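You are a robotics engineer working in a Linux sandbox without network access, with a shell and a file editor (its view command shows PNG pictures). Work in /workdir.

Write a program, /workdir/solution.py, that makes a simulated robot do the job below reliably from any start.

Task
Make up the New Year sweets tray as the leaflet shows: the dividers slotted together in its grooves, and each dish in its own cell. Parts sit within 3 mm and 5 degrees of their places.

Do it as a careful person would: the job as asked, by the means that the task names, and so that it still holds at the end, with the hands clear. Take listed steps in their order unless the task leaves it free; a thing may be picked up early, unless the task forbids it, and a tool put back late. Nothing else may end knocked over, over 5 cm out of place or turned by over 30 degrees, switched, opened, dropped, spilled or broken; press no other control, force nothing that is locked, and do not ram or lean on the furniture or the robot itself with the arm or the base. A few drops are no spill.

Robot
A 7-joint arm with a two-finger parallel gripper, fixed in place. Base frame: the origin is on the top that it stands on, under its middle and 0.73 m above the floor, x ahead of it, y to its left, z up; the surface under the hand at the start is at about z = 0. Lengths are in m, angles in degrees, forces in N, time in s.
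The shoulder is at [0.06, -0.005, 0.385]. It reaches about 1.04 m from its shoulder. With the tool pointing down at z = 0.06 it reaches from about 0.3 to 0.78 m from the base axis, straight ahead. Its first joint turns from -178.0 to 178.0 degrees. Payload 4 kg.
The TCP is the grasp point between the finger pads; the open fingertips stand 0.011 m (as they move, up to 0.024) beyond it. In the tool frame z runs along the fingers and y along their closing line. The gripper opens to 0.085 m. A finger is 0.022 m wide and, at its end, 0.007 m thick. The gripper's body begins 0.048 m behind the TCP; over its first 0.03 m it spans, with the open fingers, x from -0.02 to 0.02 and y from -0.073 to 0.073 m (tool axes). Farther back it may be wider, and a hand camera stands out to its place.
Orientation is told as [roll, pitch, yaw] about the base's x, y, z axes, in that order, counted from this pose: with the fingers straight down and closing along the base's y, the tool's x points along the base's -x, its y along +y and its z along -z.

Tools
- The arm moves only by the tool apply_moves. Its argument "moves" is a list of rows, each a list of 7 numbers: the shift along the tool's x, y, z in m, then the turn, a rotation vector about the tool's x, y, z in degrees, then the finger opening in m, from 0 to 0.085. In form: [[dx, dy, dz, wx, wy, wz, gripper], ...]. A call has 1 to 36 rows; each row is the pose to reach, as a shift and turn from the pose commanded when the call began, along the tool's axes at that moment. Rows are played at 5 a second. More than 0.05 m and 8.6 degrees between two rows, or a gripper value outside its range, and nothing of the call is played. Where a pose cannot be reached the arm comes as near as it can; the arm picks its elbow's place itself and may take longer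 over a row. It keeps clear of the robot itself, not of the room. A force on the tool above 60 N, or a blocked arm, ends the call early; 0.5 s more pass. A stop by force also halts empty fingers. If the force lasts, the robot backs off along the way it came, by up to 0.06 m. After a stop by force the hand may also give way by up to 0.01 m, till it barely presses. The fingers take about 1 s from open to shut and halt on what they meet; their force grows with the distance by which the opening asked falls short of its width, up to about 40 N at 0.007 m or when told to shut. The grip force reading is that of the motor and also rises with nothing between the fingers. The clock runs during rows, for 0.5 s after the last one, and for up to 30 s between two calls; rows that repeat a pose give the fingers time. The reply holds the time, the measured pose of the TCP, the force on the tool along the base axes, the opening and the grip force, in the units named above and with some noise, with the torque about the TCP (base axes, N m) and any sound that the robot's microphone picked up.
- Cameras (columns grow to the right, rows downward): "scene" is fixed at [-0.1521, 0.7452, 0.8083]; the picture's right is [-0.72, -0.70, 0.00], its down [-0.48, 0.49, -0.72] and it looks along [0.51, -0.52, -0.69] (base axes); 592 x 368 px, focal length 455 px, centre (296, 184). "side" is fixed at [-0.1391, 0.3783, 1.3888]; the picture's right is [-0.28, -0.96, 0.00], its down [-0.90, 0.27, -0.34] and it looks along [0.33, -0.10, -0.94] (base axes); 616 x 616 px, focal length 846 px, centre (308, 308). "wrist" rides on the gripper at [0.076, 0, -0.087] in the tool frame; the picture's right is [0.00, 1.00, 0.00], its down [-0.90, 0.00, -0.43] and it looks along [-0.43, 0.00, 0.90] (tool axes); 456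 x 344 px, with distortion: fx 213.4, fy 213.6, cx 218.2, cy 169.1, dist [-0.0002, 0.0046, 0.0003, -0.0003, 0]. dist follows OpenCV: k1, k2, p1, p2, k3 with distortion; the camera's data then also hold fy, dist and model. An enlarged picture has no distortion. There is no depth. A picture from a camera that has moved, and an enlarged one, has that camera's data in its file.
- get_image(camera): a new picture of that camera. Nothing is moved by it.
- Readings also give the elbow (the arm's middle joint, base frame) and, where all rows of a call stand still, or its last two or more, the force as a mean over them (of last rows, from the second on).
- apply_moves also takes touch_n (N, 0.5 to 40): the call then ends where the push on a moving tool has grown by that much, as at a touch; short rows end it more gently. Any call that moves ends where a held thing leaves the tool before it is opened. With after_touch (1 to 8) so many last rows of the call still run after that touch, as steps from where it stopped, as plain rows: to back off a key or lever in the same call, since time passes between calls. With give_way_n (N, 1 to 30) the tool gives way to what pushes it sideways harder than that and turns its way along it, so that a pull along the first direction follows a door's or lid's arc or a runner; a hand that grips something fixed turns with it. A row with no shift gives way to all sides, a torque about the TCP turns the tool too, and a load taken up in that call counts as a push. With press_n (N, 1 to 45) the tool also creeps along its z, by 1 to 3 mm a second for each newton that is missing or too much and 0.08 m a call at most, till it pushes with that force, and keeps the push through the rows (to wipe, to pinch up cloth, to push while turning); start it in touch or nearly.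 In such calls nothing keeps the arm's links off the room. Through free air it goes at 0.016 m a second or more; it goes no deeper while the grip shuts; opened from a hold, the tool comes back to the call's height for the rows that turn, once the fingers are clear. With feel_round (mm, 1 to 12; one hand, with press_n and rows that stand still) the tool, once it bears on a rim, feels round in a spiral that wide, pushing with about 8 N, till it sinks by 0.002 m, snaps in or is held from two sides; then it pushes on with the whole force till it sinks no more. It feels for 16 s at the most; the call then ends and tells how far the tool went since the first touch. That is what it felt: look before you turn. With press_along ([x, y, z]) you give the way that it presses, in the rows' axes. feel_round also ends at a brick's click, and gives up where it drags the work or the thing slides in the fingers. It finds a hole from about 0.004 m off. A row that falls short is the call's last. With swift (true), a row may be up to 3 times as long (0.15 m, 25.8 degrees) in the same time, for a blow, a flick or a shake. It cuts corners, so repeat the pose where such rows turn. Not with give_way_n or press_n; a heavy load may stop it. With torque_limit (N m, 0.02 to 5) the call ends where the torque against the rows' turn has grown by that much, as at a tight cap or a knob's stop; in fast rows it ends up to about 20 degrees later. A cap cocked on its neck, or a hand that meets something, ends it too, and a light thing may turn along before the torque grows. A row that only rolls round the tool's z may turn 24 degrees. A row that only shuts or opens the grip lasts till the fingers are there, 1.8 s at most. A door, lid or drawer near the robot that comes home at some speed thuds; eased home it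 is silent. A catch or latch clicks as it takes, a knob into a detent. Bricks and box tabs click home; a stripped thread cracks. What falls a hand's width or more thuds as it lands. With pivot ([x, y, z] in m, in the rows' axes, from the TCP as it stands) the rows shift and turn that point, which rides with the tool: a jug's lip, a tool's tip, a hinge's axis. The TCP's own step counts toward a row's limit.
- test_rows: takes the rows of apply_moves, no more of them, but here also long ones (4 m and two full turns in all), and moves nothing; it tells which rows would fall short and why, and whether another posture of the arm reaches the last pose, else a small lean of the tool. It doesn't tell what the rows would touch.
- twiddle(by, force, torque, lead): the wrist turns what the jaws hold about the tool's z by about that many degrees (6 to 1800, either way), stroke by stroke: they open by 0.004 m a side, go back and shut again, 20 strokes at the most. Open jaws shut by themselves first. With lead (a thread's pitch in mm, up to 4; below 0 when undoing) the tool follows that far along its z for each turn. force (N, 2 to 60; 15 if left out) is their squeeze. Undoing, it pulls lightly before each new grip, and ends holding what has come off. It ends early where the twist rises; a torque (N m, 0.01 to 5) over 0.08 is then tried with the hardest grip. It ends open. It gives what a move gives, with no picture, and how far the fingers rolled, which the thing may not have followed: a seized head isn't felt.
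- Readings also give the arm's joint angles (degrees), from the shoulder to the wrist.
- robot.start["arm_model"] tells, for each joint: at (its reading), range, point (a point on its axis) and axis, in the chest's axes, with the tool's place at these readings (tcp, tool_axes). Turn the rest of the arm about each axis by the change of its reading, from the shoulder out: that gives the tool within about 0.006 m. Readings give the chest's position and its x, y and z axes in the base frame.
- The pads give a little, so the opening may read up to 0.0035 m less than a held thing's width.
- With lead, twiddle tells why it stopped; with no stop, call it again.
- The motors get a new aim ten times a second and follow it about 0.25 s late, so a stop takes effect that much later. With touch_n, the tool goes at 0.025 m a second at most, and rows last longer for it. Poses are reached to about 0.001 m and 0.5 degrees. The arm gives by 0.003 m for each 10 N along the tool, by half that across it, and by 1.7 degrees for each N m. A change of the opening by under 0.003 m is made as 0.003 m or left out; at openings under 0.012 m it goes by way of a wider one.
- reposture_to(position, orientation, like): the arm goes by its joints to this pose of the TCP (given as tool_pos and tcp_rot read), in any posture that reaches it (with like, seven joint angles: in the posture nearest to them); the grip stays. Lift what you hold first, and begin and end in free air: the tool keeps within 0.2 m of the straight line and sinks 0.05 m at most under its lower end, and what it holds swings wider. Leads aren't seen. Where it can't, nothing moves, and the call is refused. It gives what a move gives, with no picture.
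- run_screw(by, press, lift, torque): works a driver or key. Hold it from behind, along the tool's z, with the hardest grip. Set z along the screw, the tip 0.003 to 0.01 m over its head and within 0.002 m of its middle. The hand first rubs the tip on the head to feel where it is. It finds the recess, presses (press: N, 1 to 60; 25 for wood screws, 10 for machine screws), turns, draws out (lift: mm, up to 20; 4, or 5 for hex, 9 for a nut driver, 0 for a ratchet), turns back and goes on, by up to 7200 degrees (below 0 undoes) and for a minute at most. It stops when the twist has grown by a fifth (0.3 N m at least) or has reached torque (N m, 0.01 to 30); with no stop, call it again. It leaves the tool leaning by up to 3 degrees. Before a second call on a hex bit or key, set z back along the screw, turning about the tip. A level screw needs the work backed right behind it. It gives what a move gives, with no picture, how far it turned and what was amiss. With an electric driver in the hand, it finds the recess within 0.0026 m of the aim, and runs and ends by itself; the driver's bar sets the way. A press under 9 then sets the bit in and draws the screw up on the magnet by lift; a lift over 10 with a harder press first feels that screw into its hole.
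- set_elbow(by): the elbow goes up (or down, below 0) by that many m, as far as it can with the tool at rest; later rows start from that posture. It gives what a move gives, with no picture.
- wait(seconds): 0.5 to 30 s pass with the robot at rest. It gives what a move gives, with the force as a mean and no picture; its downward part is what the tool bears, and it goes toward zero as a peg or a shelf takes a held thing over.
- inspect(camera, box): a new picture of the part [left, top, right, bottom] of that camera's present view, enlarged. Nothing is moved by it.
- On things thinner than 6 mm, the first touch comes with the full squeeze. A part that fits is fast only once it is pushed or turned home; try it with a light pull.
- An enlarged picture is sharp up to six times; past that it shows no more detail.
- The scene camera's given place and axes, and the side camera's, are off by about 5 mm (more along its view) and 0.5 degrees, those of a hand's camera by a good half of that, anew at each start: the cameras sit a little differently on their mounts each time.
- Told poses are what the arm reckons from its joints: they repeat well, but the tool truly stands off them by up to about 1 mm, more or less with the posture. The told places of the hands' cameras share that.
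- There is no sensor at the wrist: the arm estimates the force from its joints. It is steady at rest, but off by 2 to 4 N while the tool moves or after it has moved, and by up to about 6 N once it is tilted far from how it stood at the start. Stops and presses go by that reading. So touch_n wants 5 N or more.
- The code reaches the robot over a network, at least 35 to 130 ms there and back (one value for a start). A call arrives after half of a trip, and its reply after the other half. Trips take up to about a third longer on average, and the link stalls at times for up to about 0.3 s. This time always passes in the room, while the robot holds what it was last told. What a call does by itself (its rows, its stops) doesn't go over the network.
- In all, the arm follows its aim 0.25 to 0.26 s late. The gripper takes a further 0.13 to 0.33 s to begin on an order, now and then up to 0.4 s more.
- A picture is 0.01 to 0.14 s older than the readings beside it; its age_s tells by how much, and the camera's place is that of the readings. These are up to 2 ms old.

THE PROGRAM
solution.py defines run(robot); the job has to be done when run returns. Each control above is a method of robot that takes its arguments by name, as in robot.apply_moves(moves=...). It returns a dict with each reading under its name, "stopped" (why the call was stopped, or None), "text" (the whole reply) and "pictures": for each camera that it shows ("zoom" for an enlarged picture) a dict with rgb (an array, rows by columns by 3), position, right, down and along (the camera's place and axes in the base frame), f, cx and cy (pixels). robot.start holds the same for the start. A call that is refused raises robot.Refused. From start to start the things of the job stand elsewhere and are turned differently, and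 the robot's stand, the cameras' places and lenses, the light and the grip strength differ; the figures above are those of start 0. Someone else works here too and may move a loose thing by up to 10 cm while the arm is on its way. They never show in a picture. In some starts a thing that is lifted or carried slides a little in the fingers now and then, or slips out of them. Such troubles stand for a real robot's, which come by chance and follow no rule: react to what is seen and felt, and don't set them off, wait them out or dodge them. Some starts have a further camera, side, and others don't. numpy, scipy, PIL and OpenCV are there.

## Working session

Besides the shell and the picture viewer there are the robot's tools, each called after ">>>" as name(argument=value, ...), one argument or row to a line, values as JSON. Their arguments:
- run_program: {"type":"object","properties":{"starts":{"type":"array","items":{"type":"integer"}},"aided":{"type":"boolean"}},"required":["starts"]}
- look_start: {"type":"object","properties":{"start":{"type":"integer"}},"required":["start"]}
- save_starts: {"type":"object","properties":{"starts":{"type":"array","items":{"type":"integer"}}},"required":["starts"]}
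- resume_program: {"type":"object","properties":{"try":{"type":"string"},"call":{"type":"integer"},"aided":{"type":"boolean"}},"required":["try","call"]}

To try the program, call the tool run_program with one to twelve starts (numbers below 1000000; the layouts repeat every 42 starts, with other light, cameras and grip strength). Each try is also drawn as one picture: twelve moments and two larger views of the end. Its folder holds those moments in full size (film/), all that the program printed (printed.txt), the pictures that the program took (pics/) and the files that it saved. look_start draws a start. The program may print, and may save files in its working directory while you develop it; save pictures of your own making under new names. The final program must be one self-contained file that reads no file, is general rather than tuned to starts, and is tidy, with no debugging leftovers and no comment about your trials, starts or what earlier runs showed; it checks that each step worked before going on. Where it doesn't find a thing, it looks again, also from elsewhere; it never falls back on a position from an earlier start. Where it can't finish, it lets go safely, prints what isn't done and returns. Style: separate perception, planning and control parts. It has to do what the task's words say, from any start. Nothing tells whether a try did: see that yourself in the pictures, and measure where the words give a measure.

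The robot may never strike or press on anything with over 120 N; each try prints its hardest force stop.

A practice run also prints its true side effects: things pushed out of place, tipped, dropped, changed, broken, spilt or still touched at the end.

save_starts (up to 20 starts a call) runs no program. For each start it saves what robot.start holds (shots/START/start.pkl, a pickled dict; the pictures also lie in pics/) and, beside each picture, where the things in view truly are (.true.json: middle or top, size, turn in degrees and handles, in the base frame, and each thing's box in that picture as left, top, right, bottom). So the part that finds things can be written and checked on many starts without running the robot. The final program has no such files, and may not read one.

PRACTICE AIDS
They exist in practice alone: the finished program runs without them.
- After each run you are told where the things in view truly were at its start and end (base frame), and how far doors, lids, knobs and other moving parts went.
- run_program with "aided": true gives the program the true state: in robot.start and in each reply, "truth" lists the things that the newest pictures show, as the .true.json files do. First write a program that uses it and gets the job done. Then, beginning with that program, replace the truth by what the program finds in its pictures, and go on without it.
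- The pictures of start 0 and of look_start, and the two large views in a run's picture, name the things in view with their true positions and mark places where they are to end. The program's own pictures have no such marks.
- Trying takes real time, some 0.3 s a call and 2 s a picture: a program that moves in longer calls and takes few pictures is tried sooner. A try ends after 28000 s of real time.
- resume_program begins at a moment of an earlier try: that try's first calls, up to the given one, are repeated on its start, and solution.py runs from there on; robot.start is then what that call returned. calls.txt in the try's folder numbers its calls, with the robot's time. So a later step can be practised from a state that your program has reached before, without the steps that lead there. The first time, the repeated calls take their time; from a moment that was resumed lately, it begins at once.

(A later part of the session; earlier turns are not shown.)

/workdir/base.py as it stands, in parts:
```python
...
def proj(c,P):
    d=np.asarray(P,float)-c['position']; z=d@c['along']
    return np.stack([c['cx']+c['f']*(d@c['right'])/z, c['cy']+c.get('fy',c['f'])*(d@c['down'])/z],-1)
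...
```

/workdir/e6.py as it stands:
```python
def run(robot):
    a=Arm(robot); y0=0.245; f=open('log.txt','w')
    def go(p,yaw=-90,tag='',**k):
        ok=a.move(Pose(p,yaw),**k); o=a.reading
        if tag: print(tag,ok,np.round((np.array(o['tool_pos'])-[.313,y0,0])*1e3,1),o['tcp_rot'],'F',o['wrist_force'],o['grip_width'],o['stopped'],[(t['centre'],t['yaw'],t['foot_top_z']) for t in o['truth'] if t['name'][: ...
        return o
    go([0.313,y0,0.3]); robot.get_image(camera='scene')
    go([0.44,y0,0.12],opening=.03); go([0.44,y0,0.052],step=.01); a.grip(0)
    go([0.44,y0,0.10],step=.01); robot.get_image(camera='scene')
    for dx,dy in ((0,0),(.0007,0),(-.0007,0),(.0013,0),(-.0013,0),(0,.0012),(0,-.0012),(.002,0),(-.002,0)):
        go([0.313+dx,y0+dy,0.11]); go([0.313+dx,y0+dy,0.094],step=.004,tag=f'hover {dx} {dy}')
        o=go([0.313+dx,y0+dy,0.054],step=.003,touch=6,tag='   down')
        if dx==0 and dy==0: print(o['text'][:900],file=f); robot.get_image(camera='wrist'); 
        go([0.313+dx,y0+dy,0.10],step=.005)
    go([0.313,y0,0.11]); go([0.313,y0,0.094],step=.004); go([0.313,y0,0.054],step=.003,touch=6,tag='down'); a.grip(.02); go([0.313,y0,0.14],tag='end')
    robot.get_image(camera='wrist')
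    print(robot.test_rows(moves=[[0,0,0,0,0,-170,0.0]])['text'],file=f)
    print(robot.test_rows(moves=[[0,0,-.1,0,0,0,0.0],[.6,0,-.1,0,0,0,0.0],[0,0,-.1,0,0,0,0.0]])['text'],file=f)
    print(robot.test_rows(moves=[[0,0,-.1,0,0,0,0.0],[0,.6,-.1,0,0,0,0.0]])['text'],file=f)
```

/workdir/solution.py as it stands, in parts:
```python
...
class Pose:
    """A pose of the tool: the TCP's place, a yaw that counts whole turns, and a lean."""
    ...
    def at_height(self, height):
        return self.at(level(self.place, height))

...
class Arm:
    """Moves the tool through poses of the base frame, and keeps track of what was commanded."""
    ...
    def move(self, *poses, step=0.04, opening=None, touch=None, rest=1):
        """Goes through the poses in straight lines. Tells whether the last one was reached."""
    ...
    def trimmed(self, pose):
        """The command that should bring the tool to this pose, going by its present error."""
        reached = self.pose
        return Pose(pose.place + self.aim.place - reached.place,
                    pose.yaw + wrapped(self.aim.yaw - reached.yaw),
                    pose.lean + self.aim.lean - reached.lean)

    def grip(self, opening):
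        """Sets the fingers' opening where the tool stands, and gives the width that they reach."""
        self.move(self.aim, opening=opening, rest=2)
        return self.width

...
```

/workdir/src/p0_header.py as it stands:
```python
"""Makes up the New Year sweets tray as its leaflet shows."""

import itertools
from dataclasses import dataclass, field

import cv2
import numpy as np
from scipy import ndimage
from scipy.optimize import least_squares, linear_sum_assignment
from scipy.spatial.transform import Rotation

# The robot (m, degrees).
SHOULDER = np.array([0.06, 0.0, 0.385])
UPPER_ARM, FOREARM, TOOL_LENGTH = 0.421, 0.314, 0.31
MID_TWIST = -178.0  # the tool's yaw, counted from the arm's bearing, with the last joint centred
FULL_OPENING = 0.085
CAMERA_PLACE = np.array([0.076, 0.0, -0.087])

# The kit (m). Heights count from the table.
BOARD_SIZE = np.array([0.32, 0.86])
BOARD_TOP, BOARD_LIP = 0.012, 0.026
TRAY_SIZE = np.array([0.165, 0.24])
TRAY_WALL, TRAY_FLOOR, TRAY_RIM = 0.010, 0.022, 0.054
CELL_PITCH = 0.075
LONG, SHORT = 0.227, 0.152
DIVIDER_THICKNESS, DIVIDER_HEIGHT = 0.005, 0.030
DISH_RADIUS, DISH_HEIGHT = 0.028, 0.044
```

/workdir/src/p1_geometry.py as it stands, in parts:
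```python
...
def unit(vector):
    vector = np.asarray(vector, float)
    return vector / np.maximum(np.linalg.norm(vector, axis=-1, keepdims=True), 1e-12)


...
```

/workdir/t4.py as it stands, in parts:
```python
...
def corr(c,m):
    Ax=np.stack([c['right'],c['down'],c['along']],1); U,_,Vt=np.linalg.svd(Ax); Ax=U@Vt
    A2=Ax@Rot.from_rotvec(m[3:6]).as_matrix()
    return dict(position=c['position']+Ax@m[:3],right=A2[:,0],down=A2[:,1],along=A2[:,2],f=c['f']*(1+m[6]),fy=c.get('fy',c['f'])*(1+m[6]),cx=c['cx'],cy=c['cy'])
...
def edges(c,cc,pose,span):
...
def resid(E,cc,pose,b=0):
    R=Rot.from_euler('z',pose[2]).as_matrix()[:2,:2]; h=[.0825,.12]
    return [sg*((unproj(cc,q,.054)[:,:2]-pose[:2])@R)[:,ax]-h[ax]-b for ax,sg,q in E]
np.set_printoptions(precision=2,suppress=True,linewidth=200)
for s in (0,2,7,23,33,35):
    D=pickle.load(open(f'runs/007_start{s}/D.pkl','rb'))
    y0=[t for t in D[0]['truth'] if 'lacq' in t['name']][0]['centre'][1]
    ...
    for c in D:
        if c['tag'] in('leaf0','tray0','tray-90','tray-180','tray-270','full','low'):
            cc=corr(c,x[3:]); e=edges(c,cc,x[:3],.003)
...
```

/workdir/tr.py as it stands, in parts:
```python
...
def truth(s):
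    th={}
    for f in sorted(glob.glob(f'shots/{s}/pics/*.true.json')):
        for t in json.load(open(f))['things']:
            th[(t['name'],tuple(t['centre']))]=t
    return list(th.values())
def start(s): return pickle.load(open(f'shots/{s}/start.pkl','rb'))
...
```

```bash
cd /workdir; cd $(ls -d runs/* | tail -1); cat log.txt | cut -c1-400
```

```text
hover 0 0 True [-0.2  0.2 94.2] [-0.1, 0.1, -89.8] F [0.5, -0.6, -0.4] 0.0 None [([0.44, 0.245, 0.031], -90.0, [0.016, 0.046]), ([0.313, 0.245, 0.033], -90.0, [0.012, 0.054])]
   down True [ 0.  -0.3 53.6] [-0.1, 0.1, -89.8] F [0.5, 1.6, 1.5] 0.0 None [([0.44, 0.245, 0.031], -90.0, [0.016, 0.046]), ([0.313, 0.245, 0.033], -90.0, [0.012, 0.054])]
time: 18.0
tool_pos: [0.313, 0.2447, 0.0536]
tcp_rot: [-0.1, 0.1, -89.8]
wrist_force: [0.5, 1.6, 1.5]
wrist_torque: [-0.28, 0.02, 0.28]
grip_width: 0.0
gripper_force: 34.2
joint angles: [39.6, 46.9, -5.7, 124.8, 25.6, 9.3, 21.4]
elbow: [0.2999, 0.191, 0.673]
joints allow a turn about the tool's z of: [290.0, -200.0]
chest position: [-0.0001, -0.0001, 0.3848]
chest axes: [[1.0, 0.0, 0.0], [0.0, 1.0, 0.0], [0.0, 0.0, 1.0]]
hover 0.0007 0 True [ 0.9  0.2 93.8] [-0.1, 0.1, -89.8] F [-0.7, 0.0, 0.1] 0.0 None [([0.44, 0.245, 0.031], -90.0, [0.016, 0.046]), ([0.313, 0.245, 0.033], -90.0, [0.012, 0.054])]
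   down True [ 0.5 -0.2 54.1] [-0.1, 0.1, -89.9] F [-0.1, 0.9, 1.2] 0.0 None [([0.44, 0.245, 0.031], -90.0, [0.016, 0.046]), ([0.313, 0.245, 0.033], -90.0, [0.012, 0.054])]
hover -0.0007 0 True [-1.   0.  94.2] [-0.1, 0.1, -89.8] F [0.6, 0.5, 0.5] 0.0 None [([0.44, 0.245, 0.031], -90.0, [0.016, 0.046]), ([0.313, 0.245, 0.033], -90.0, [0.012, 0.054])]
   down True [-0.6 -0.3 54.1] [-0.1, 0.1, -89.8] F [-1.2, 0.0, 0.4] 0.0 None [([0.44, 0.245, 0.031], -90.0, [0.016, 0.046]), ([0.313, 0.245, 0.033], -90.0, [0.012, 0.054])]
hover 0.0013 0 True [ 1.   0.5 94. ] [-0.1, 0.1, -89.8] F [-0.5, 0.4, 1.3] 0.0 None [([0.44, 0.245, 0.031], -90.0, [0.016, 0.046]), ([0.313, 0.245, 0.033], -90.0, [0.012, 0.054])]
   down True [ 1.3 -0.1 53.4] [-0.1, 0.1, -89.9] F [1.7, -0.1, 0.3] 0.0 None [([0.44, 0.245, 0.031], -90.0, [0.016, 0.046]), ([0.313, 0.245, 0.033], -90.0, [0.012, 0.054])]
hover -0.0013 0 True [-1.4  0.3 93.8] [-0.1, 0.1, -89.8] F [0.4, -0.1, 0.1] 0.0 None [([0.44, 0.245, 0.031], -90.0, [0.016, 0.046]), ([0.313, 0.245, 0.033], -90.0, [0.012, 0.054])]
   down True [-1.4 -0.3 53.2] [-0.1, 0.1, -89.8] F [0.6, 0.9, -0.4] 0.0 None [([0.44, 0.245, 0.031], -90.0, [0.016, 0.046]), ([0.313, 0.245, 0.033], -90.0, [0.012, 0.054])]
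hover 0 0.0012 True [-0.1  1.1 93.9] [-0.1, 0.1, -89.8] F [0.6, -0.2, 1.8] 0.0 None [([0.44, 0.245, 0.031], -90.0, [0.016, 0.046]), ([0.313, 0.245, 0.033], -90.0, [0.012, 0.054])]
   down True [ 0.2  1.4 54.2] [-0.1, 0.1, -89.8] F [0.3, 0.0, 0.5] 0.0 None [([0.44, 0.245, 0.031], -90.0, [0.016, 0.046]), ([0.313, 0.245, 0.033], -90.0, [0.012, 0.054])]
hover 0 -0.0012 True [-0.4 -1.1 93.7] [-0.1, 0.1, -89.8] F [1.5, -0.1, 1.7] 0.0 None [([0.44, 0.245, 0.031], -90.0, [0.016, 0.046]), ([0.313, 0.245, 0.033], -90.0, [0.012, 0.054])]
   down True [-0.1 -1.4 53.9] [-0.1, 0.1, -89.9] F [0.4, 0.6, 0.0] 0.0 None [([0.44, 0.245, 0.031], -90.0, [0.016, 0.046]), ([0.313, 0.245, 0.033], -90.0, [0.012, 0.054])]
hover 0.002 0 True [ 1.8  0.  93.5] [-0.1, 0.1, -89.9] F [1.2, -0.6, 1.0] 0.0 None [([0.44, 0.245, 0.031], -90.0, [0.016, 0.046]), ([0.313, 0.245, 0.033], -90.0, [0.012, 0.054])]
   down True [ 1.7  0.2 53.9] [-0.1, 0.1, -89.9] F [0.0, -0.1, 0.6] 0.0 None [([0.44, 0.245, 0.031], -90.0, [0.016, 0.046]), ([0.313, 0.245, 0.033], -90.0, [0.012, 0.054])]
hover -0.002 0 True [-2.7  0.2 93.7] [-0.1, 0.1, -89.9] F [0.9, -0.6, -0.3] 0.0 None [([0.44, 0.245, 0.031], -90.0, [0.016, 0.046]), ([0.313, 0.245, 0.033], -90.0, [0.012, 0.054])]
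   down True [-2.3  0.3 53.9] [-0.1, 0.1, -89.9] F [0.3, -0.1, 1.0] 0.0 None [([0.44, 0.245, 0.031], -90.0, [0.016, 0.046]), ([0.313, 0.245, 0.033], -90.0, [0.012, 0.054])]
down True [-0.3  0.  53.7] [-0.1, 0.1, -89.9] F [0.7, 0.4, 0.9] 0.0 None [([0.44, 0.245, 0.031], -90.0, [0.016, 0.046]), ([0.313, 0.245, 0.033], -90.0, [0.012, 0.054])]
end True [ -0.4  -0.2 140.1] [-0.1, 0.1, -89.8] F [-0.1, 0.1, 0.5] 0.0199 None [([0.44, 0.245, 0.031], -90.0, [0.016, 0.046]), ([0.313, 0.245, 0.033], -90.0, [0.012, 0.054])]
every row is in reach
would fall short: row 2, 3 (row 2: joint 4 at its end (1 is at the shoulder); short by 0.172 m and 0.0 degrees; another posture of the arm reaches the last pose)
would fall short: row 2 (row 2: joint 4 at its end (1 is at the shoulder); short by 0.178 m and 0.0 degrees; no clear posture reaches the last pose from here)
```

```bash
cd /workdir; cat > dev.py <<'E'


# ---------------- dev wrapper (not part of the final program) ----------------
import pickle as _pk, time as _tm, builtins as _bi, traceback as _tb
_log=[None]
def LOG(*a):
    if _log[0]: _bi.print(*a,file=_log[0],flush=True)
def _short(t): return f"{t['name'].split()[0][:5]}{np.round(np.array(t['centre'])*1e3).astype(int).tolist()}y{t['yaw']:.0f}"+(f"t{t['tilt']}" if t['tilt'] else '')
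class _Rec:
    def __init__(s,r):
        s._r=r; s.start=r.start; s.Refused=r.Refused; s.n=0; s.calls=[('start',{},r.start)]; s.seen={}; s.truth=r.start.get('truth')
        s._diff(r.start)
    def _diff(s,o):
        out=[]
        for t in o.get('truth') or []:
            k=_short(t); old=s.seen.setdefault(t['name'],[])
            if k not in old[-2 if 'short' in t['name'] else -1:]: old.append(k); out.append(k)
        if o.get('truth'): s.truth=o['truth']
        return ' '.join(out)
    def __getattr__(s,name):
        def call(**k):
            s.n+=1
            try: o=getattr(s._r,name)(**k)
            except Exception as e:
                LOG(f'#{s.n}',name,'REFUSED',e); raise
            s.calls.append((name,k,o))
            if 'tool_pos' in o:
                extra=[l for l in o['text'].split('\n') if l.split(':')[0] not in('time','tool_pos','tcp_rot','wrist_force','mean force','wrist_torque','grip_width','gripper_force','joint angles','elbow','chest position','chest axes',"joints allow a turn about the tool's z of")]
                LOG(f"#{s.n} t{o['time']:.0f} n{len(k.get('moves',[]))}{'T' if 'touch_n' in k else ''}",np.round(np.array(o['tool_pos'])*1e3,1).tolist(),o['tcp_rot'],'F',o['wrist_force'],'w%.1f/%.0f'%(o['grip_width']*1e3,o['gripper_force']),'q',np.round(o['joint angles']).astype(int).tolist(),o['stopped'] or '',*extra,s._diff(o))
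            else: LOG(f'#{s.n}',name,k.get('camera',''),o['text'][:150] if name=='test_rows' else '',s._diff(o))
            return o
        return call
_run=run
def run(robot):
    _log[0]=open('log.txt','w'); rec=_Rec(robot); t0=_tm.time(); c0=_tm.process_time()
    try: _run(rec)
    except Exception:
        LOG(_tb.format_exc()); raise
    finally:
        LOG('real %.0f cpu %.0f'%(_tm.time()-t0,_tm.process_time()-c0))
        for _,_,o in rec.calls:
            for p in o.get('pictures',{}).values(): p['rgb']=cv2.imencode('.png',p['rgb'])[1]
        _pk.dump(rec.calls,open('calls.pkl','wb'))
E
cat src/p0* src/p1* src/p4* e6.py dev.py | sed "s/f=open('log.txt','w')/f=open('log2.txt','w')/; s/for dx,dy in ((0,0),.*/for dx,dy in ((0,0),):/" > solution.py
```

```text
(no output)
```

>>> run_program(
  starts=[4,3],
  aided=true,
)

```text
start 4: the program ran to its end; ended at 30 s after 21 calls; force stops 0; side effects: none; picture: runs/010_start4/film.png
truly, at the start (base frame, m): long divider middle [0.44, 0.245, 0.031], turned -90.0 degrees; short divider middle [0.37, 0.025, 0.031], turned 0.0 degrees; short divider middle [0.37, -0.035, 0.031], turned 0.0 degrees; yellow sweets dish middle [0.43, 0.53, 0.034], turned -90.0 degrees; green sweets dish middle [0.42, -0.181, 0.034], turned -17.0 degrees; white sweets dish middle [0.34, 0.44, 0.034], turned -90.0 degrees; blue sweets dish middle [0.349, 0.729, 0.027], turned 4.0 degrees; pink sweets dish middle [0.43, 0.44, 0.034], turned -90.0 degrees; purple sweets dish middle [0.312, 0.586, 0.034], turned 167.0 degrees; sweets tray leaflet middle [0.59, 0.245, 0.133], turned -90.0 degrees; lacquer sweets tray middle [0.313, 0.245, 0.033], turned -90.0 degrees; sweets board middle [0.325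, 0.245, 0.013], turned -90.0 degrees
truly, at the end (base frame, m): long divider middle [0.313, 0.244, 0.039], turned -90.0 degrees; short divider middle [0.37, 0.025, 0.031], turned 0.0 degrees; short divider middle [0.37, -0.035, 0.031], turned 0.0 degrees; yellow sweets dish middle [0.43, 0.53, 0.034], turned -90.0 degrees; green sweets dish middle [0.42, -0.181, 0.034], turned -17.0 degrees; white sweets dish middle [0.34, 0.44, 0.034], turned -90.0 degrees; blue sweets dish middle [0.349, 0.729, 0.027], turned 4.0 degrees; pink sweets dish middle [0.43, 0.44, 0.034], turned -90.0 degrees; purple sweets dish middle [0.312, 0.586, 0.034], turned 167.0 degrees; lacquer sweets tray middle [0.313, 0.245, 0.033], turned -90.0 degrees; sweets board middle [0.325, 0.245, 0.013], turned -90.0 degrees; sweets tray leaflet middle [0.59, 0.245, 0.133], turned -90.0 degrees

start 3: the program ran to its end; ended at 30 s after 21 calls; force stops 0; side effects: none; picture: runs/010_start3/film.png
truly, at the start (base frame, m): long divider middle [0.44, 0.245, 0.031], turned -90.0 degrees; short divider middle [0.37, 0.025, 0.031], turned 0.0 degrees; short divider middle [0.37, -0.035, 0.031], turned 0.0 degrees; yellow sweets dish middle [0.43, 0.53, 0.034], turned -90.0 degrees; green sweets dish middle [0.357, -0.095, 0.034], turned -54.0 degrees; white sweets dish middle [0.34, 0.44, 0.034], turned -90.0 degrees; blue sweets dish middle [0.347, 0.65, 0.034], turned 80.0 degrees; pink sweets dish middle [0.416, 0.442, 0.034], turned 93.0 degrees; purple sweets dish middle [0.324, 0.547, 0.034], turned 6.0 degrees; sweets tray leaflet middle [0.593, 0.228, 0.133], turned -90.0 degrees; lacquer sweets tray middle [0.313, 0.245, 0.033], turned -90.0 degrees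; sweets board middle [0.325, 0.245, 0.013], turned -90.0 degrees
truly, at the end (base frame, m): long divider middle [0.313, 0.245, 0.039], turned -90.0 degrees; short divider middle [0.37, 0.025, 0.031], turned 0.0 degrees; short divider middle [0.37, -0.035, 0.031], turned 0.0 degrees; yellow sweets dish middle [0.43, 0.53, 0.034], turned -90.0 degrees; green sweets dish middle [0.357, -0.095, 0.034], turned -54.0 degrees; white sweets dish middle [0.34, 0.44, 0.034], turned -90.0 degrees; blue sweets dish middle [0.347, 0.65, 0.034], turned 80.0 degrees; pink sweets dish middle [0.416, 0.442, 0.034], turned 93.0 degrees; purple sweets dish middle [0.324, 0.547, 0.034], turned 6.0 degrees; lacquer sweets tray middle [0.313, 0.245, 0.033], turned -90.0 degrees; sweets board middle [0.325, 0.245, 0.013], turned -90.0 degrees; sweets tray leaflet middle [0.593, 0.228, 0.133], turned -90.0 degrees
```

```bash
cd /workdir; for d in $(ls -d runs/* | tail -2); do echo $d; head -22 $d/log.txt | cut -c1-250; done
```

```text
runs/010_start3
#1 t3 n14 [313.1, 245.2, 299.7] [0.1, -0.3, -90.1] F [0.0, -2.2, 1.3] w85.2/0 q [22, 16, -27, 112, 9, 55, 36]  
#2 get_image scene  
#3 t6 n7 [440.1, 244.6, 119.9] [0.0, -0.2, -90.0] F [-1.6, -0.6, 1.4] w29.9/0 q [21, 44, -17, 105, 22, 35, 38]  
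#4 t8 n8 [440.0, 245.0, 51.5] [0.0, -0.3, -89.9] F [-0.9, -0.2, 2.2] w29.9/0 q [24, 52, -13, 105, 25, 26, 35]  
#5 t10 n3 [439.9, 245.0, 51.6] [0.0, -0.2, -89.9] F [-1.0, -0.3, 2.2] w4.8/29 q [24, 52, -13, 105, 25, 26, 35]  long[439, 245, 31]y-90
#6 t11 n6 [439.7, 245.0, 99.7] [0.0, -0.3, -90.0] F [-0.6, -0.1, 0.4] w4.8/28 q [22, 46, -16, 105, 23, 32, 37]  long[439, 245, 79]y-90
#7 get_image scene  
#8 t13 n5 [312.8, 245.1, 110.4] [0.0, -0.2, -89.9] F [0.0, -1.1, 0.0] w4.8/28 q [35, 38, -12, 124, 23, 20, 23]  long[312, 245, 90]y-90
#9 t15 n5 [313.2, 245.2, 94.3] [0.0, -0.2, -89.9] F [-2.0, -1.7, 2.0] w4.8/29 q [37, 41, -10, 124, 24, 17, 23]  long[313, 245, 74]y-90
#10 t18 n15T [313.3, 245.3, 59.6] [0.0, -0.2, -89.9] F [-0.1, -1.6, 2.5] w4.8/28 q [40, 46, -6, 125, 26, 11, 21] stopped in row 14: the force on the tool changed by as much as was asked; the commanded pose now lies on the row's line, as far along as 
#11 get_image wrist  
#12 t21 n10 [312.9, 244.4, 99.7] [-0.1, 0.3, -89.9] F [-1.0, -0.3, -0.4] w4.8/29 q [35, 40, -11, 125, 24, 17, 23]  long[312, 245, 79]y-90t1
#13 t22 n2 [312.5, 244.7, 109.9] [-0.1, 0.3, -89.9] F [-0.4, -0.5, -0.7] w4.8/29 q [34, 38, -12, 125, 23, 19, 24]  long[312, 245, 89]y-90t1
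#14 t23 n5 [312.5, 244.3, 94.0] [-0.2, 0.3, -89.9] F [-0.8, -1.0, 1.5] w4.8/29 q [36, 41, -11, 125, 24, 16, 23]  long[312, 245, 73]y-90t1
#15 t27 n15T [313.1, 245.5, 59.6] [0.0, 0.0, -89.9] F [-0.7, -2.1, 2.2] w4.8/29 q [39, 46, -6, 125, 26, 10, 21] stopped in row 14: the force on the tool changed by as much as was asked; the commanded pose now lies on the row's line, as far along as t
#16 t28 n3 [312.7, 245.1, 59.4] [0.0, 0.0, -90.0] F [-1.1, -1.7, 1.7] w20.1/0 q [39, 46, -6, 125, 26, 10, 21]  
#17 t30 n4 [312.4, 244.2, 139.9] [0.1, 0.0, -90.0] F [-0.1, -2.2, 0.3] w20.1/0 q [32, 34, -16, 124, 22, 25, 25]  
#18 get_image wrist  
#19 test_rows  every row is in reach 
#20 test_rows  would fall short: row 2, 3 (row 2: joint 4 at its end (1 is at the shoulder); short by 0.171 m and 0.0 degrees; another posture of the arm reaches the 
#21 test_rows  would fall short: row 2 (row 2: joint 4 at its end (1 is at the shoulder); short by 0.176 m and 0.0 degrees; no clear posture reaches the last pose fr 
real 49 cpu 0
runs/010_start4
#1 t3 n14 [313.5, 244.8, 299.7] [0.1, 0.1, -90.0] F [0.5, -0.7, 0.1] w85.1/0 q [21, 16, -28, 112, 9, 54, 37]  
#2 get_image scene  
#3 t6 n7 [440.1, 245.3, 119.9] [0.0, 0.1, -89.9] F [-0.3, -1.3, 0.4] w30.1/0 q [21, 44, -18, 105, 22, 34, 38]  
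#4 t8 n8 [439.7, 245.1, 52.3] [0.0, 0.1, -89.9] F [1.2, 0.5, 0.4] w30.1/0 q [24, 52, -13, 105, 25, 26, 36]  
#5 t10 n3 [439.9, 245.1, 52.2] [0.0, 0.1, -89.9] F [2.0, 0.9, 0.9] w4.9/40 q [24, 52, -13, 105, 25, 25, 35]  long[439, 245, 31]y-90
#6 t12 n6 [440.6, 244.4, 100.3] [0.0, 0.1, -89.9] F [0.4, 1.2, -1.0] w4.9/40 q [22, 46, -16, 105, 23, 32, 37]  long[440, 245, 79]y-90
#7 get_image scene  
#8 t13 n5 [313.0, 244.8, 110.3] [0.0, 0.1, -89.8] F [0.7, 1.9, 0.8] w4.9/39 q [35, 38, -12, 124, 23, 19, 24]  long[312, 245, 89]y-90
#9 t15 n5 [313.4, 244.8, 93.9] [0.0, 0.1, -89.8] F [0.3, 0.3, -0.1] w4.9/40 q [36, 41, -10, 125, 24, 16, 23]  long[313, 244, 73]y-90
#10 t18 n15T [313.8, 245.1, 59.8] [-0.1, 0.2, -89.8] F [1.0, 1.0, 0.9] w4.9/40 q [39, 46, -6, 125, 26, 10, 22] stopped in row 14: the force on the tool changed by as much as was asked; the commanded pose now lies on the row's line, as far along as th
#11 get_image wrist  
#12 t21 n10 [312.5, 244.6, 99.9] [0.2, -0.3, -89.9] F [0.6, 1.4, -0.2] w4.9/39 q [37, 40, -10, 125, 24, 18, 23]  long[312, 244, 79]y-90
#13 t22 n2 [312.1, 244.5, 109.6] [0.2, -0.3, -89.9] F [0.2, -0.5, -1.0] w4.9/39 q [36, 38, -12, 124, 23, 19, 23]  long[312, 244, 89]y-90
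#14 t23 n5 [311.8, 244.8, 93.8] [0.2, -0.3, -89.9] F [-0.2, 0.2, -0.3] w4.9/39 q [37, 41, -10, 125, 24, 16, 22]  long[311, 244, 73]y-90
#15 t27 n15T [313.2, 244.8, 62.2] [0.2, -0.3, -89.9] F [1.2, 0.7, -0.4] w4.9/40 q [40, 46, -6, 125, 26, 11, 21] stopped in row 13: the force on the tool changed by as much as was asked; the commanded pose now lies on the row's line, as far along as t
#16 t28 n3 [312.1, 244.3, 62.3] [0.2, -0.3, -89.9] F [0.7, 0.7, 0.8] w19.9/0 q [40, 46, -6, 125, 26, 11, 21]  long[313, 244, 39]y-90
#17 t29 n3 [311.9, 244.9, 140.6] [0.0, 0.1, -90.4] F [0.6, -0.2, -0.1] w19.9/0 q [32, 34, -16, 124, 21, 25, 25]  
#18 get_image wrist  
#19 test_rows  every row is in reach 
#20 test_rows  would fall short: row 2, 3 (row 2: joint 4 at its end (1 is at the shoulder); short by 0.172 m and 0.0 degrees; another posture of the arm reaches the 
#21 test_rows  would fall short: row 2 (row 2: joint 4 at its end (1 is at the shoulder); short by 0.177 m and 0.0 degrees; no clear posture reaches the last pose fr 
real 51 cpu 0
```

```bash
cd /workdir; grep -m1 "stopped in row" runs/010_start3/log.txt | cut -c100-700; sed -i 's/TRAY_WALL, TRAY_FLOOR, TRAY_RIM = 0.010, 0.022, 0.054/TRAY_WALL, TRAY_FLOOR, TRAY_RIM = 0.010, 0.024, 0.054/' src/p0_header.py
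cat > e6.py <<'E'
def run(robot):
    a=Arm(robot); y0=0.245
    def go(p,yaw=-90,tag='',trim=False,**k):
        P=Pose(p,yaw)
        ok=a.move(a.trimmed(P) if trim else P,**k); o=a.reading
        if tag: LOG('>>',tag,ok,np.round((np.array(o['tool_pos'])-[.313,y0,0])*1e3,1),o['tcp_rot'],'F',o['wrist_force'],o['grip_width'],[(t['centre'],t['yaw'],t['foot_top_z']) for t in o['truth'] if t['name'][:4] in('long','lacq')])
        return o
    go([0.313,y0,0.3]); robot.get_image(camera='scene')
    go([0.44,y0,0.12],opening=.03); go([0.44,y0,0.052],step=.01); a.grip(0)
    go([0.44,y0,0.10],step=.01); robot.get_image(camera='scene')
    for dx,dy in ((0,0),(.0007,0),(-.0007,0),(.0013,0),(-.0013,0),(0,.0012),(0,-.0012),(0,.002),(.002,0),(-.002,0)):
        go([0.313+dx,y0+dy,0.11],trim=True); go([0.313+dx,y0+dy,0.094],step=.004,trim=True,tag=f'hover {dx} {dy}')
        o=go([0.313+dx,y0+dy,0.056],step=.003,touch=6,trim=True,tag='   down')
        a.move(a.aim.at_height(.1),step=.005)
E
cat src/p0* src/p1* src/p4* e6.py dev.py > solution.py
```

```text
, 26, 11, 21] stopped in row 14: the force on the tool changed by as much as was asked; the commanded pose now lies on the row's line, as far along as the tool got stopped in row 14: the force on the tool changed by as much as was asked; the commanded pose now lies on the row's line, as far along as the tool got long[313, 245, 39]y-90
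```

>>> run_program(
  starts=[4,3],
  aided=true,
)

```text
start 4: the program ran to its end; ended at 87 s after 47 calls; force stops 0; side effects: sweets long is still touched; picture: runs/011_start4/film.png
truly, at the start (base frame, m): long divider middle [0.44, 0.245, 0.031], turned -90.0 degrees; short divider middle [0.37, 0.025, 0.031], turned 0.0 degrees; short divider middle [0.37, -0.035, 0.031], turned 0.0 degrees; yellow sweets dish middle [0.43, 0.53, 0.034], turned -90.0 degrees; green sweets dish middle [0.42, -0.181, 0.034], turned -17.0 degrees; white sweets dish middle [0.34, 0.44, 0.034], turned -90.0 degrees; blue sweets dish middle [0.349, 0.729, 0.027], turned 4.0 degrees; pink sweets dish middle [0.43, 0.44, 0.034], turned -90.0 degrees; purple sweets dish middle [0.312, 0.586, 0.034], turned 167.0 degrees; sweets tray leaflet middle [0.59, 0.245, 0.133], turned -90.0 degrees; lacquer sweets tray middle [0.313, 0.245, 0.033], turned -90.0 degrees; sweets board middle [0.325, 0.245, 0.013], turned -90.0 degrees
truly, at the end (base frame, m): long divider middle [0.31, 0.247, 0.08], turned -90.0 degrees; short divider middle [0.37, 0.025, 0.031], turned 0.0 degrees; short divider middle [0.37, -0.035, 0.031], turned 0.0 degrees; yellow sweets dish middle [0.43, 0.53, 0.034], turned -90.0 degrees; green sweets dish middle [0.42, -0.181, 0.034], turned -17.0 degrees; white sweets dish middle [0.34, 0.44, 0.034], turned -90.0 degrees; blue sweets dish middle [0.349, 0.729, 0.027], turned 4.0 degrees; pink sweets dish middle [0.43, 0.44, 0.034], turned -90.0 degrees; purple sweets dish middle [0.312, 0.586, 0.034], turned 167.0 degrees; lacquer sweets tray middle [0.313, 0.244, 0.033], turned -90.0 degrees; sweets board middle [0.325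, 0.245, 0.013], turned -90.0 degrees; sweets tray leaflet middle [0.59, 0.245, 0.133], turned -90.0 degrees

start 3: the program ran to its end; ended at 86 s after 47 calls; force stops 0; side effects: sweets long is still touched; picture: runs/011_start3/film.png
truly, at the start (base frame, m): long divider middle [0.44, 0.245, 0.031], turned -90.0 degrees; short divider middle [0.37, 0.025, 0.031], turned 0.0 degrees; short divider middle [0.37, -0.035, 0.031], turned 0.0 degrees; yellow sweets dish middle [0.43, 0.53, 0.034], turned -90.0 degrees; green sweets dish middle [0.357, -0.095, 0.034], turned -54.0 degrees; white sweets dish middle [0.34, 0.44, 0.034], turned -90.0 degrees; blue sweets dish middle [0.347, 0.65, 0.034], turned 80.0 degrees; pink sweets dish middle [0.416, 0.442, 0.034], turned 93.0 degrees; purple sweets dish middle [0.324, 0.547, 0.034], turned 6.0 degrees; sweets tray leaflet middle [0.593, 0.228, 0.133], turned -90.0 degrees; lacquer sweets tray middle [0.313, 0.245, 0.033], turned -90.0 degrees; sweets board middle [0.325, 0.245, 0.013], turned -90.0 degrees
truly, at the end (base frame, m): long divider middle [0.311, 0.245, 0.08], turned -90.0 degrees; short divider middle [0.37, 0.025, 0.031], turned 0.0 degrees; short divider middle [0.37, -0.035, 0.031], turned 0.0 degrees; yellow sweets dish middle [0.43, 0.53, 0.034], turned -90.0 degrees; green sweets dish middle [0.357, -0.095, 0.034], turned -54.0 degrees; white sweets dish middle [0.34, 0.44, 0.034], turned -90.0 degrees; blue sweets dish middle [0.347, 0.65, 0.034], turned 80.0 degrees; pink sweets dish middle [0.416, 0.442, 0.034], turned 93.0 degrees; purple sweets dish middle [0.324, 0.547, 0.034], turned 6.0 degrees; lacquer sweets tray middle [0.313, 0.245, 0.033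], turned -90.0 degrees; sweets board middle [0.325, 0.245, 0.013], turned -90.0 degrees; sweets tray leaflet middle [0.593, 0.228, 0.133], turned -90.0 degrees
```

```bash
cd /workdir; for d in $(ls -d runs/* | tail -2); do echo $d; grep '>>' $d/log.txt | sed 's/, \[0.012, 0.054\]//; s/-90.0, //g; s/0\.0\([0-9][0-9]\)/\1/g' | cut -c4-170; done
```

```text
runs/011_start3
hover 0 0 True [ 0.2  0.1 93.3] [0.4, 0.0, -90.0] F [-2.0, -1.5, 2.5] 048 [([0.313, 0.245, 73], [57, 88]), ([0.313, 0.245, 33], -90.0)]
   down False [ 0.3  0.6 59.7] [0.0, -0.1, -90.0] F [-0.6, -2.2, 3.1] 048 [([0.313, 0.246, 39], [24, 54]), ([0.313, 0.245, 33], -90.0)]
hover 007 0 True [ 0.7  0.  93.7] [0.0, -0.1, -90.0] F [-0.9, -1.4, 1.5] 048 [([0.313, 0.245, 73], [58, 88]), ([0.313, 0.245, 33], -90.0)]
   down False [ 1.   0.3 59.6] [0.0, -0.1, -90.0] F [-1.4, -2.2, 2.5] 048 [([0.313, 0.245, 39], [24, 54]), ([0.313, 0.245, 33], -90.0)]
hover -007 0 True [-1.   0.1 93.9] [0.0, -0.1, -90.0] F [-1.5, -1.0, 1.9] 048 [([0.312, 0.245, 74], [58, 89]), ([0.313, 0.245, 33], -90.0)]
   down False [ 0.1  0.  59.5] [0.0, -0.1, -90.0] F [0.4, -0.1, 4.0] 048 [([0.313, 0.245, 39], [24, 54]), ([0.313, 0.245, 33], -90.0)]
hover 013 0 True [ 0.9  0.  93.6] [0.0, -0.2, -90.0] F [0.6, -0.3, 1.8] 048 [([0.313, 0.245, 73], [58, 88]), ([0.313, 0.245, 33], -90.0)]
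   down False [ 1.   0.1 64.3] [-0.1, -0.1, -90.0] F [-1.7, -1.0, -0.8] 048 [([0.314, 0.245, 44], [29, 59]), ([0.313, 0.245, 33], -90.0)]
hover -013 0 True [-1.2  0.3 94.2] [0.0, -0.1, -89.9] F [0.6, -1.2, 1.3] 048 [([0.311, 0.245, 74], [59, 89]), ([0.313, 0.245, 33], -90.0)]
   down False [-0.5  0.  77.4] [0.0, -0.1, -90.2] F [1.3, -1.5, 0.4] 048 [([0.312, 0.245, 58], [0.03, 86]), ([0.313, 0.245, 33], -90.0)]
hover 0 012 True [ 0.6  1.6 94. ] [-0.1, 0.3, -89.8] F [0.5, -0.6, 2.1] 048 [([0.313, 0.247, 74], [47, 0.101]), ([0.313, 0.245, 33], -90.0)]
   down False [ 0.2  0.  73.6] [0.1, 0.0, -89.9] F [-0.1, -2.7, 3.0] 048 [([0.313, 0.245, 54], [27, 81]), ([0.313, 0.245, 33], -90.0)]
hover 0 -012 True [ 0.  -1.  93.8] [0.0, -0.1, -90.4] F [-0.5, -1.8, 1.0] 048 [([0.313, 0.244, 74], [47, 0.101]), ([0.313, 0.245, 33], -90.0)]
   down False [ 0.4 -1.  73.5] [-0.1, -0.2, -90.0] F [-1.2, -0.5, 1.9] 048 [([0.313, 0.244, 54], [24, 84]), ([0.313, 0.245, 33], -90.0)]
hover 0 02 True [-0.1  2.1 93.5] [-0.2, 0.1, -90.0] F [-1.3, -1.1, 2.2] 048 [([0.313, 0.247, 74], [44, 0.103]), ([0.313, 0.245, 33], -90.0)]
   down False [ 0.2  0.4 74.8] [-0.1, 0.2, -90.0] F [0.8, -3.2, -0.4] 048 [([0.313, 0.245, 55], [0.03, 81]), ([0.313, 0.245, 33], -90.0)]
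hover 02 0 True [ 2.4 -1.1 95.6] [0.1, 0.2, -90.1] F [-1.8, -2.5, 4.9] 048 [([0.315, 0.244, 76], [52, 0.1]), ([0.313, 0.245, 33], -90.0)]
   down False [ 2.1 -2.  87.2] [0.0, -0.1, -90.0] F [-2.5, -3.7, 3.8] 048 [([0.315, 0.243, 68], [52, 84]), ([0.313, 0.245, 33], -90.0)]
hover -02 0 True [-2.4 -0.3 93.6] [-0.1, 0.3, -90.1] F [-0.5, -1.2, 1.5] 048 [([0.31, 0.245, 75], [59, 0.09]), ([0.313, 0.245, 33], -90.0)]
   down False [-1.6  0.4 88.1] [-0.1, 0.3, -90.1] F [-0.7, -0.5, 1.6] 048 [([0.311, 0.245, 69], [54, 84]), ([0.313, 0.245, 33], -90.0)]
runs/011_start4
hover 0 0 True [ 0.2  0.7 94.2] [0.1, 0.1, -89.9] F [0.6, 0.2, -0.2] 049 [([0.313, 0.245, 73], [58, 88]), ([0.313, 0.245, 33], -90.0)]
   down False [ 0.3  0.5 59.8] [0.0, 0.2, -90.2] F [0.5, 1.3, 3.9] 049 [([0.313, 0.245, 39], [24, 54]), ([0.313, 0.245, 33], -90.0)]
hover 007 0 True [ 0.4 -0.3 94.2] [0.1, 0.1, -89.9] F [0.7, 0.2, -0.1] 049 [([0.313, 0.244, 73], [58, 89]), ([0.313, 0.245, 33], -90.0)]
   down False [ 0.9  0.3 59.8] [0.1, 0.1, -90.0] F [0.4, -0.2, 2.1] 049 [([0.313, 0.245, 39], [24, 54]), ([0.313, 0.245, 33], -90.0)]
hover -007 0 True [-0.9  0.1 93.4] [0.1, 0.1, -89.9] F [0.5, 0.6, 1.0] 049 [([0.312, 0.245, 73], [58, 88]), ([0.313, 0.245, 33], -90.0)]
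   down False [ 0.2  0.2 59.8] [-0.3, -0.1, -90.0] F [0.2, -0.4, 0.1] 049 [([0.313, 0.245, 39], [24, 54]), ([0.313, 0.245, 33], -90.0)]
hover 013 0 True [ 1.2  0.1 93.9] [0.1, 0.0, -90.0] F [0.3, 1.2, 0.4] 049 [([0.314, 0.245, 73], [58, 88]), ([0.313, 0.245, 33], -90.0)]
   down False [ 1.   0.3 59.6] [0.1, 0.0, -90.0] F [0.0, 0.1, 1.1] 049 [([0.313, 0.245, 39], [24, 54]), ([0.313, 0.245, 33], -90.0)]
hover -013 0 True [-2.1  0.3 93.9] [0.1, 0.0, -90.0] F [1.3, 0.3, 0.3] 049 [([0.31, 0.245, 73], [58, 88]), ([0.313, 0.245, 33], -90.0)]
   down False [-1.5  0.4 89.8] [0.1, 0.0, -90.0] F [1.0, 0.3, 0.3] 049 [([0.311, 0.245, 69], [54, 84]), ([0.313, 0.245, 33], -90.0)]
hover 0 012 True [ 0.6  0.9 94.3] [0.1, 0.0, -90.0] F [1.1, -0.1, -0.1] 049 [([0.313, 0.246, 74], [58, 89]), ([0.313, 0.245, 33], -90.0)]
   down False [ 0.3  1.  59.8] [0.1, 0.0, -90.0] F [1.3, -0.2, 3.8] 049 [([0.313, 0.246, 39], [24, 54]), ([0.313, 0.245, 33], -90.0)]
hover 0 -012 True [-0.3 -1.2 94. ] [0.1, 0.1, -90.0] F [2.0, -1.3, 0.6] 049 [([0.312, 0.244, 73], [58, 88]), ([0.313, 0.245, 33], -90.0)]
   down False [ 0.4 -0.2 63.9] [0.1, 0.1, -89.9] F [0.5, 0.6, -0.1] 049 [([0.313, 0.244, 43], [28, 59]), ([0.313, 0.245, 33], -90.0)]
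hover 0 02 True [ 0.2  2.4 93.7] [0.3, -0.1, -90.0] F [0.6, -0.3, -0.5] 049 [([0.313, 0.247, 73], [57, 89]), ([0.313, 0.245, 33], -90.0)]
   down False [ 0.3  2.3 73.9] [-0.1, 0.5, -89.9] F [0.2, 0.2, 1.3] 049 [([0.313, 0.247, 54], [24, 84]), ([0.313, 0.245, 33], -90.0)]
hover 02 0 True [ 2.   1.8 93.6] [-0.2, 0.3, -90.1] F [0.5, 4.7, 1.7] 049 [([0.314, 0.246, 74], [44, 0.103]), ([0.313, 0.245, 33], -90.0)]
   down False [ 2.2  2.8 85.9] [-0.1, 0.2, -90.0] F [-0.1, -0.8, -1.2] 049 [([0.315, 0.247, 66], [37, 95]), ([0.313, 0.245, 33], -90.0)]
hover -02 0 True [-2.6  1.6 94.9] [0.2, -0.3, -90.0] F [0.6, 3.2, 2.1] 049 [([0.31, 0.246, 75], [47, 0.103]), ([0.313, 0.245, 33], -90.0)]
   down False [-1.7  2.5 85.3] [0.3, -0.3, -89.9] F [0.4, -0.7, -1.5] 049 [([0.311, 0.247, 65], [38, 93]), ([0.313, 0.244, 33], -90.0)]
```

```bash
cd /workdir
cat > src/p2a_camera.py <<'E'
# ----------------------------------------------------------------------------
# Perception: pictures and colours
# ----------------------------------------------------------------------------

class View:
    """A picture with its camera, corrected by the mount's error (shift and turn in camera axes)."""

    def __init__(self, picture, mount=None):
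        self.rgb = picture["rgb"]
        self.focal = np.array([picture["f"], picture.get("fy", picture["f"])])
        self.centre = np.array([picture["cx"], picture["cy"]]) - 0.5
        self.size = np.array(self.rgb.shape[1::-1])
        self.told_place = np.array(picture["position"], float)
        left, _, right = np.linalg.svd(np.stack([picture[k] for k in ("right", "down", "along")], axis=1))
        self.told_axes = left @ right
        self.remount(np.zeros(6) if mount is None else mount)

    def remount(self, mount):
        self.place = self.told_place + self.told_axes @ mount[:3]
        self.axes = self.told_axes @ Rotation.from_rotvec(mount[3:]).as_matrix()

    def project(self, points):
        local = (np.asarray(points) - self.place) @ self.axes
        return self.centre + self.focal * local[..., :2] / np.maximum(local[..., 2:], 1e-3)

    def rays(self, pixels):
        flat = (np.asarray(pixels) - self.centre) / self.focal
        return unit(np.concatenate([flat, np.ones_like(flat[..., :1])], axis=-1) @ self.axes.T)

    def at_height(self, pixels, height):
        rays = self.rays(pixels)
        return self.place + rays * (height - self.place[2]) / np.minimum(rays[..., 2:], -1e-3)

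    def pixel_size(self, point):
        return float((point - self.place) @ self.axes[:, 2] / self.focal[0])

    def contains(self, pixels, margin=1):
        return np.all((pixels >= margin) & (pixels <= self.size - 1 - margin), axis=-1)


def sample(image, pixels):
    """The image's values between its pixels."""
    pixels = np.asarray(pixels)
    return ndimage.map_coordinates(image, [pixels[..., 1], pixels[..., 0]], order=1, mode="nearest")


E
cat > t6.py <<'E'
exec(open('t4.py').read().split('np.set_print')[0])
import matplotlib
E
python3 t6.py; cat > t6.py <<'E'
exec(open('t4.py').read().split('np.set_print')[0])
import tr
np.set_printoptions(precision=2,suppress=True,linewidth=200)
from collections import defaultdict
ST=defaultdict(list)
def feat(px): 
    l=np.log(px.astype(float)+8); return np.stack([l[...,0]-l[...,1],l[...,2]-l[...,1],l.mean(-1)],-1)
def take(c,P):
    q=proj(c,P); ok=(q[:,0]>1)&(q[:,0]<c['rgb'].shape[1]-1)&(q[:,1]>1)&(q[:,1]<185)
    return feat(c['rgb'][q[ok,1].astype(int),q[ok,0].astype(int)])
rng=np.random.default_rng(0)
for s in (0,2,7,23,33,35):
    D=pickle.load(open(f'runs/007_start{s}/D.pkl','rb')); T=tr.truth(s)
    y0=[t for t in T if 'long' in t['name']][0]['centre'][1]
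    V=[d for d in D if d['tag'].startswith('tray')]; x=np.r_[.313,y0,0,np.zeros(7)]
    for span in (.012,.004,.003):
        E=[edges(c,corr(c,x[3:]),x[:3],span) for c in V]
        f=lambda x: np.r_[np.concatenate([np.concatenate(resid(e,corr(c,x[3:]),x[:3])) for c,e in zip(V,E)])/.0002,x[3:6]/.003,x[6:9]/.005,x[9]/1e-5]
        x=least_squares(f,x,loss='soft_l1',x_scale=.001).x
    S=defaultdict(list)
    for d in D:
        if d['tag'] not in('leaf0','right','left','left2','tray-180','low'): continue
        c=dict(corr(d,x[3:]),rgb=d['rgb']); n=200
        S['wood'].append(take(c,np.c_[rng.uniform(.18,.22,n),y0+rng.uniform(-.35,.35,n),np.full(n,.012)]))
        S['wood'].append(take(c,np.c_[rng.uniform(.4,.47,n),y0+rng.uniform(-.2,-.14,n),np.full(n,.012)]))
        S['table'].append(take(c,np.c_[rng.uniform(.2,.45,n),y0+rng.choice([-1,1],n)*rng.uniform(.45,.5,n),np.full(n,0)]))
        S['floor'].append(take(c,np.c_[rng.uniform(.27,.35,n),y0+rng.uniform(-.08,.08,n),np.full(n,.024)]))
        S['rim'].append(take(c,np.c_[rng.uniform(.25,.37,n),y0+rng.choice([-1,1],n)*.116,np.full(n,.054)]))
        S['divtop'].append(take(c,np.c_[rng.uniform(.3,.44,n),y0-rng.choice([.22,.28],n),np.full(n,.046)]))
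        for t in T:
            if 'dish' in t['name'] and not t['tilt']:
                C=np.array(t['centre']); nm=t['name'].split()[0]; a=rng.uniform(0,6.28,n); dr=np.c_[np.cos(a),np.sin(a),0*a]
                S[nm+'_sw'].append(take(c,C+dr*np.sqrt(rng.uniform(0,1,n))[:,None]*.021+[0,0,.02]))
                P=C+dr*.028+np.c_[0*a,0*a,rng.uniform(-.005,.017,n)]; vis=((c['position']-P)*dr).sum(1)/np.linalg.norm(c['position']-P,axis=1)>.3
                S[nm+'_wall'].append(take(c,P[vis]))
    S={k:np.concatenate(v) for k,v in S.items()}; w=np.median(S['wood'],0); print(s,'wood',w)
    for k,v in S.items():
        if len(v)>20: ST[k].append(v-w)
for k in sorted(ST):
    v=np.concatenate(ST[k]); p=np.percentile(v,[10,50,90],axis=0)
    print(k.ljust(12),'u',p[:,0],'v',p[:,1],'l',p[:,2],' per-start u',np.array([np.median(a[:,0]) for a in ST[k]]),'v',np.array([np.median(a[:,1]) for a in ST[k]]))
E
python3 t6.py
```

```text
0 wood [ 0.17 -0.37  5.01]
2 wood [ 0.08 -0.24  5.13]
7 wood [ 0.06 -0.25  5.02]
23 wood [ 0.15 -0.33  5.21]
33 wood [ 0.13 -0.31  4.91]
35 wood [ 0.13 -0.35  4.94]
blue_sw      u [0.2  0.32 0.4 ] v [-0.5  -0.39 -0.21] l [-0.85 -0.35 -0.07]  per-start u [0.34 0.34 0.33 0.3  0.26 0.31] v [-0.33 -0.41 -0.43 -0.42 -0.41 -0.36]
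blue_wall    u [-0.39 -0.2  -0.07] v [0.32 0.56 0.7 ] l [-0.67 -0.44 -0.06]  per-start u [-0.19 -0.16 -0.16 -0.27 -0.3  -0.25] v [0.58 0.51 0.49 0.58 0.59 0.65]
divtop       u [0.46 0.63 0.81] v [0.09 0.18 0.25] l [-0.78 -0.62 -0.34]  per-start u [0.58 0.65 0.64 0.77 0.58 0.58] v [0.21 0.18 0.14 0.18 0.16 0.22]
floor        u [0.5  0.73 0.89] v [0.21 0.27 0.32] l [-0.85 -0.68 -0.45]  per-start u [0.68 0.79 0.83 0.68 0.67 0.7 ] v [0.28 0.24 0.23 0.28 0.29 0.28]
green_sw     u [-0.15 -0.09  0.  ] v [0.26 0.29 0.34] l [-0.27  0.1   0.33]  per-start u [-0.1  -0.08 -0.1  -0.13] v [0.31 0.27 0.27 0.3 ]
green_wall   u [-0.41 -0.27 -0.1 ] v [-0.19 -0.15 -0.07] l [-0.94 -0.69 -0.28]  per-start u [-0.26 -0.29 -0.32 -0.16] v [-0.15 -0.18 -0.14 -0.09]
pink_sw      u [-0.36 -0.31 -0.23] v [-0.35 -0.26 -0.15] l [-0.81 -0.48 -0.2 ]  per-start u [-0.33 -0.31 -0.32 -0.28 -0.28 -0.32] v [-0.18 -0.27 -0.27 -0.27 -0.31 -0.21]
pink_wall    u [0.15 0.25 0.3 ] v [0.16 0.28 0.35] l [-0.45 -0.21  0.19]  per-start u [0.27 0.26 0.23 0.26 0.22 0.25] v [0.32 0.25 0.22 0.3  0.3  0.33]
purple_sw    u [-0.08 -0.05 -0.02] v [-0.05  0.04  0.11] l [-0.48  0.04  0.34]  per-start u [-0.08 -0.04 -0.05 -0.04 -0.06 -0.05] v [0.06 0.03 0.02 0.03 0.04 0.04]
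purple_wall  u [0.09 0.16 0.29] v [0.32 0.56 0.75] l [-0.68 -0.49 -0.12]  per-start u [0.13 0.15 0.16 0.29 0.27 0.21] v [0.56 0.46 0.5  0.69 0.61 0.77]
rim          u [-0.11 -0.07 -0.03] v [0.22 0.28 0.33] l [-1.25 -1.06 -0.76]  per-start u [-0.08 -0.06 -0.06 -0.06 -0.07 -0.09] v [0.3  0.27 0.27 0.27 0.26 0.3 ]
table        u [-0.09 -0.03  0.02] v [0.09 0.18 0.24] l [-0.85 -0.63 -0.27]  per-start u [-0.02 -0.03 -0.05  0.01 -0.01 -0.06] v [0.18 0.17 0.19 0.15 0.13 0.21]
white_sw     u [0.7  0.82 0.94] v [0.15 0.21 0.27] l [-1.01 -0.77 -0.5 ]  per-start u [0.77 0.82 0.85 0.81 0.89 0.79] v [0.25 0.19 0.19 0.23 0.17 0.23]
white_wall   u [-0.08 -0.04  0.01] v [0.11 0.18 0.22] l [-0.31 -0.09  0.24]  per-start u [-0.05 -0.05 -0.04 -0.03 -0.02 -0.06] v [0.18 0.18 0.17 0.18 0.13 0.19]
wood         u [-0.02  0.    0.03] v [-0.04  0.    0.04] l [-0.23  0.    0.15]  per-start u [0. 0. 0. 0. 0. 0.] v [0. 0. 0. 0. 0. 0.]
yellow_sw    u [-0.06 -0.02  0.04] v [-0.2  -0.08  0.04] l [-0.33  0.06  0.28]  per-start u [-0.01 -0.02 -0.03 -0.01] v [-0.08 -0.06 -0.09 -0.08]
yellow_wall  u [-0.01  0.08  0.14] v [-0.53 -0.35 -0.13] l [-0.67 -0.25  0.17]  per-start u [0.11 0.02 0.09 0.07] v [-0.32 -0.32 -0.33 -0.5 ]Traceback (most recent call last):
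  File "/workdir/t6.py", line 2, in <module>
    import matplotlib
ModuleNotFoundError: No module named 'matplotlib'
```

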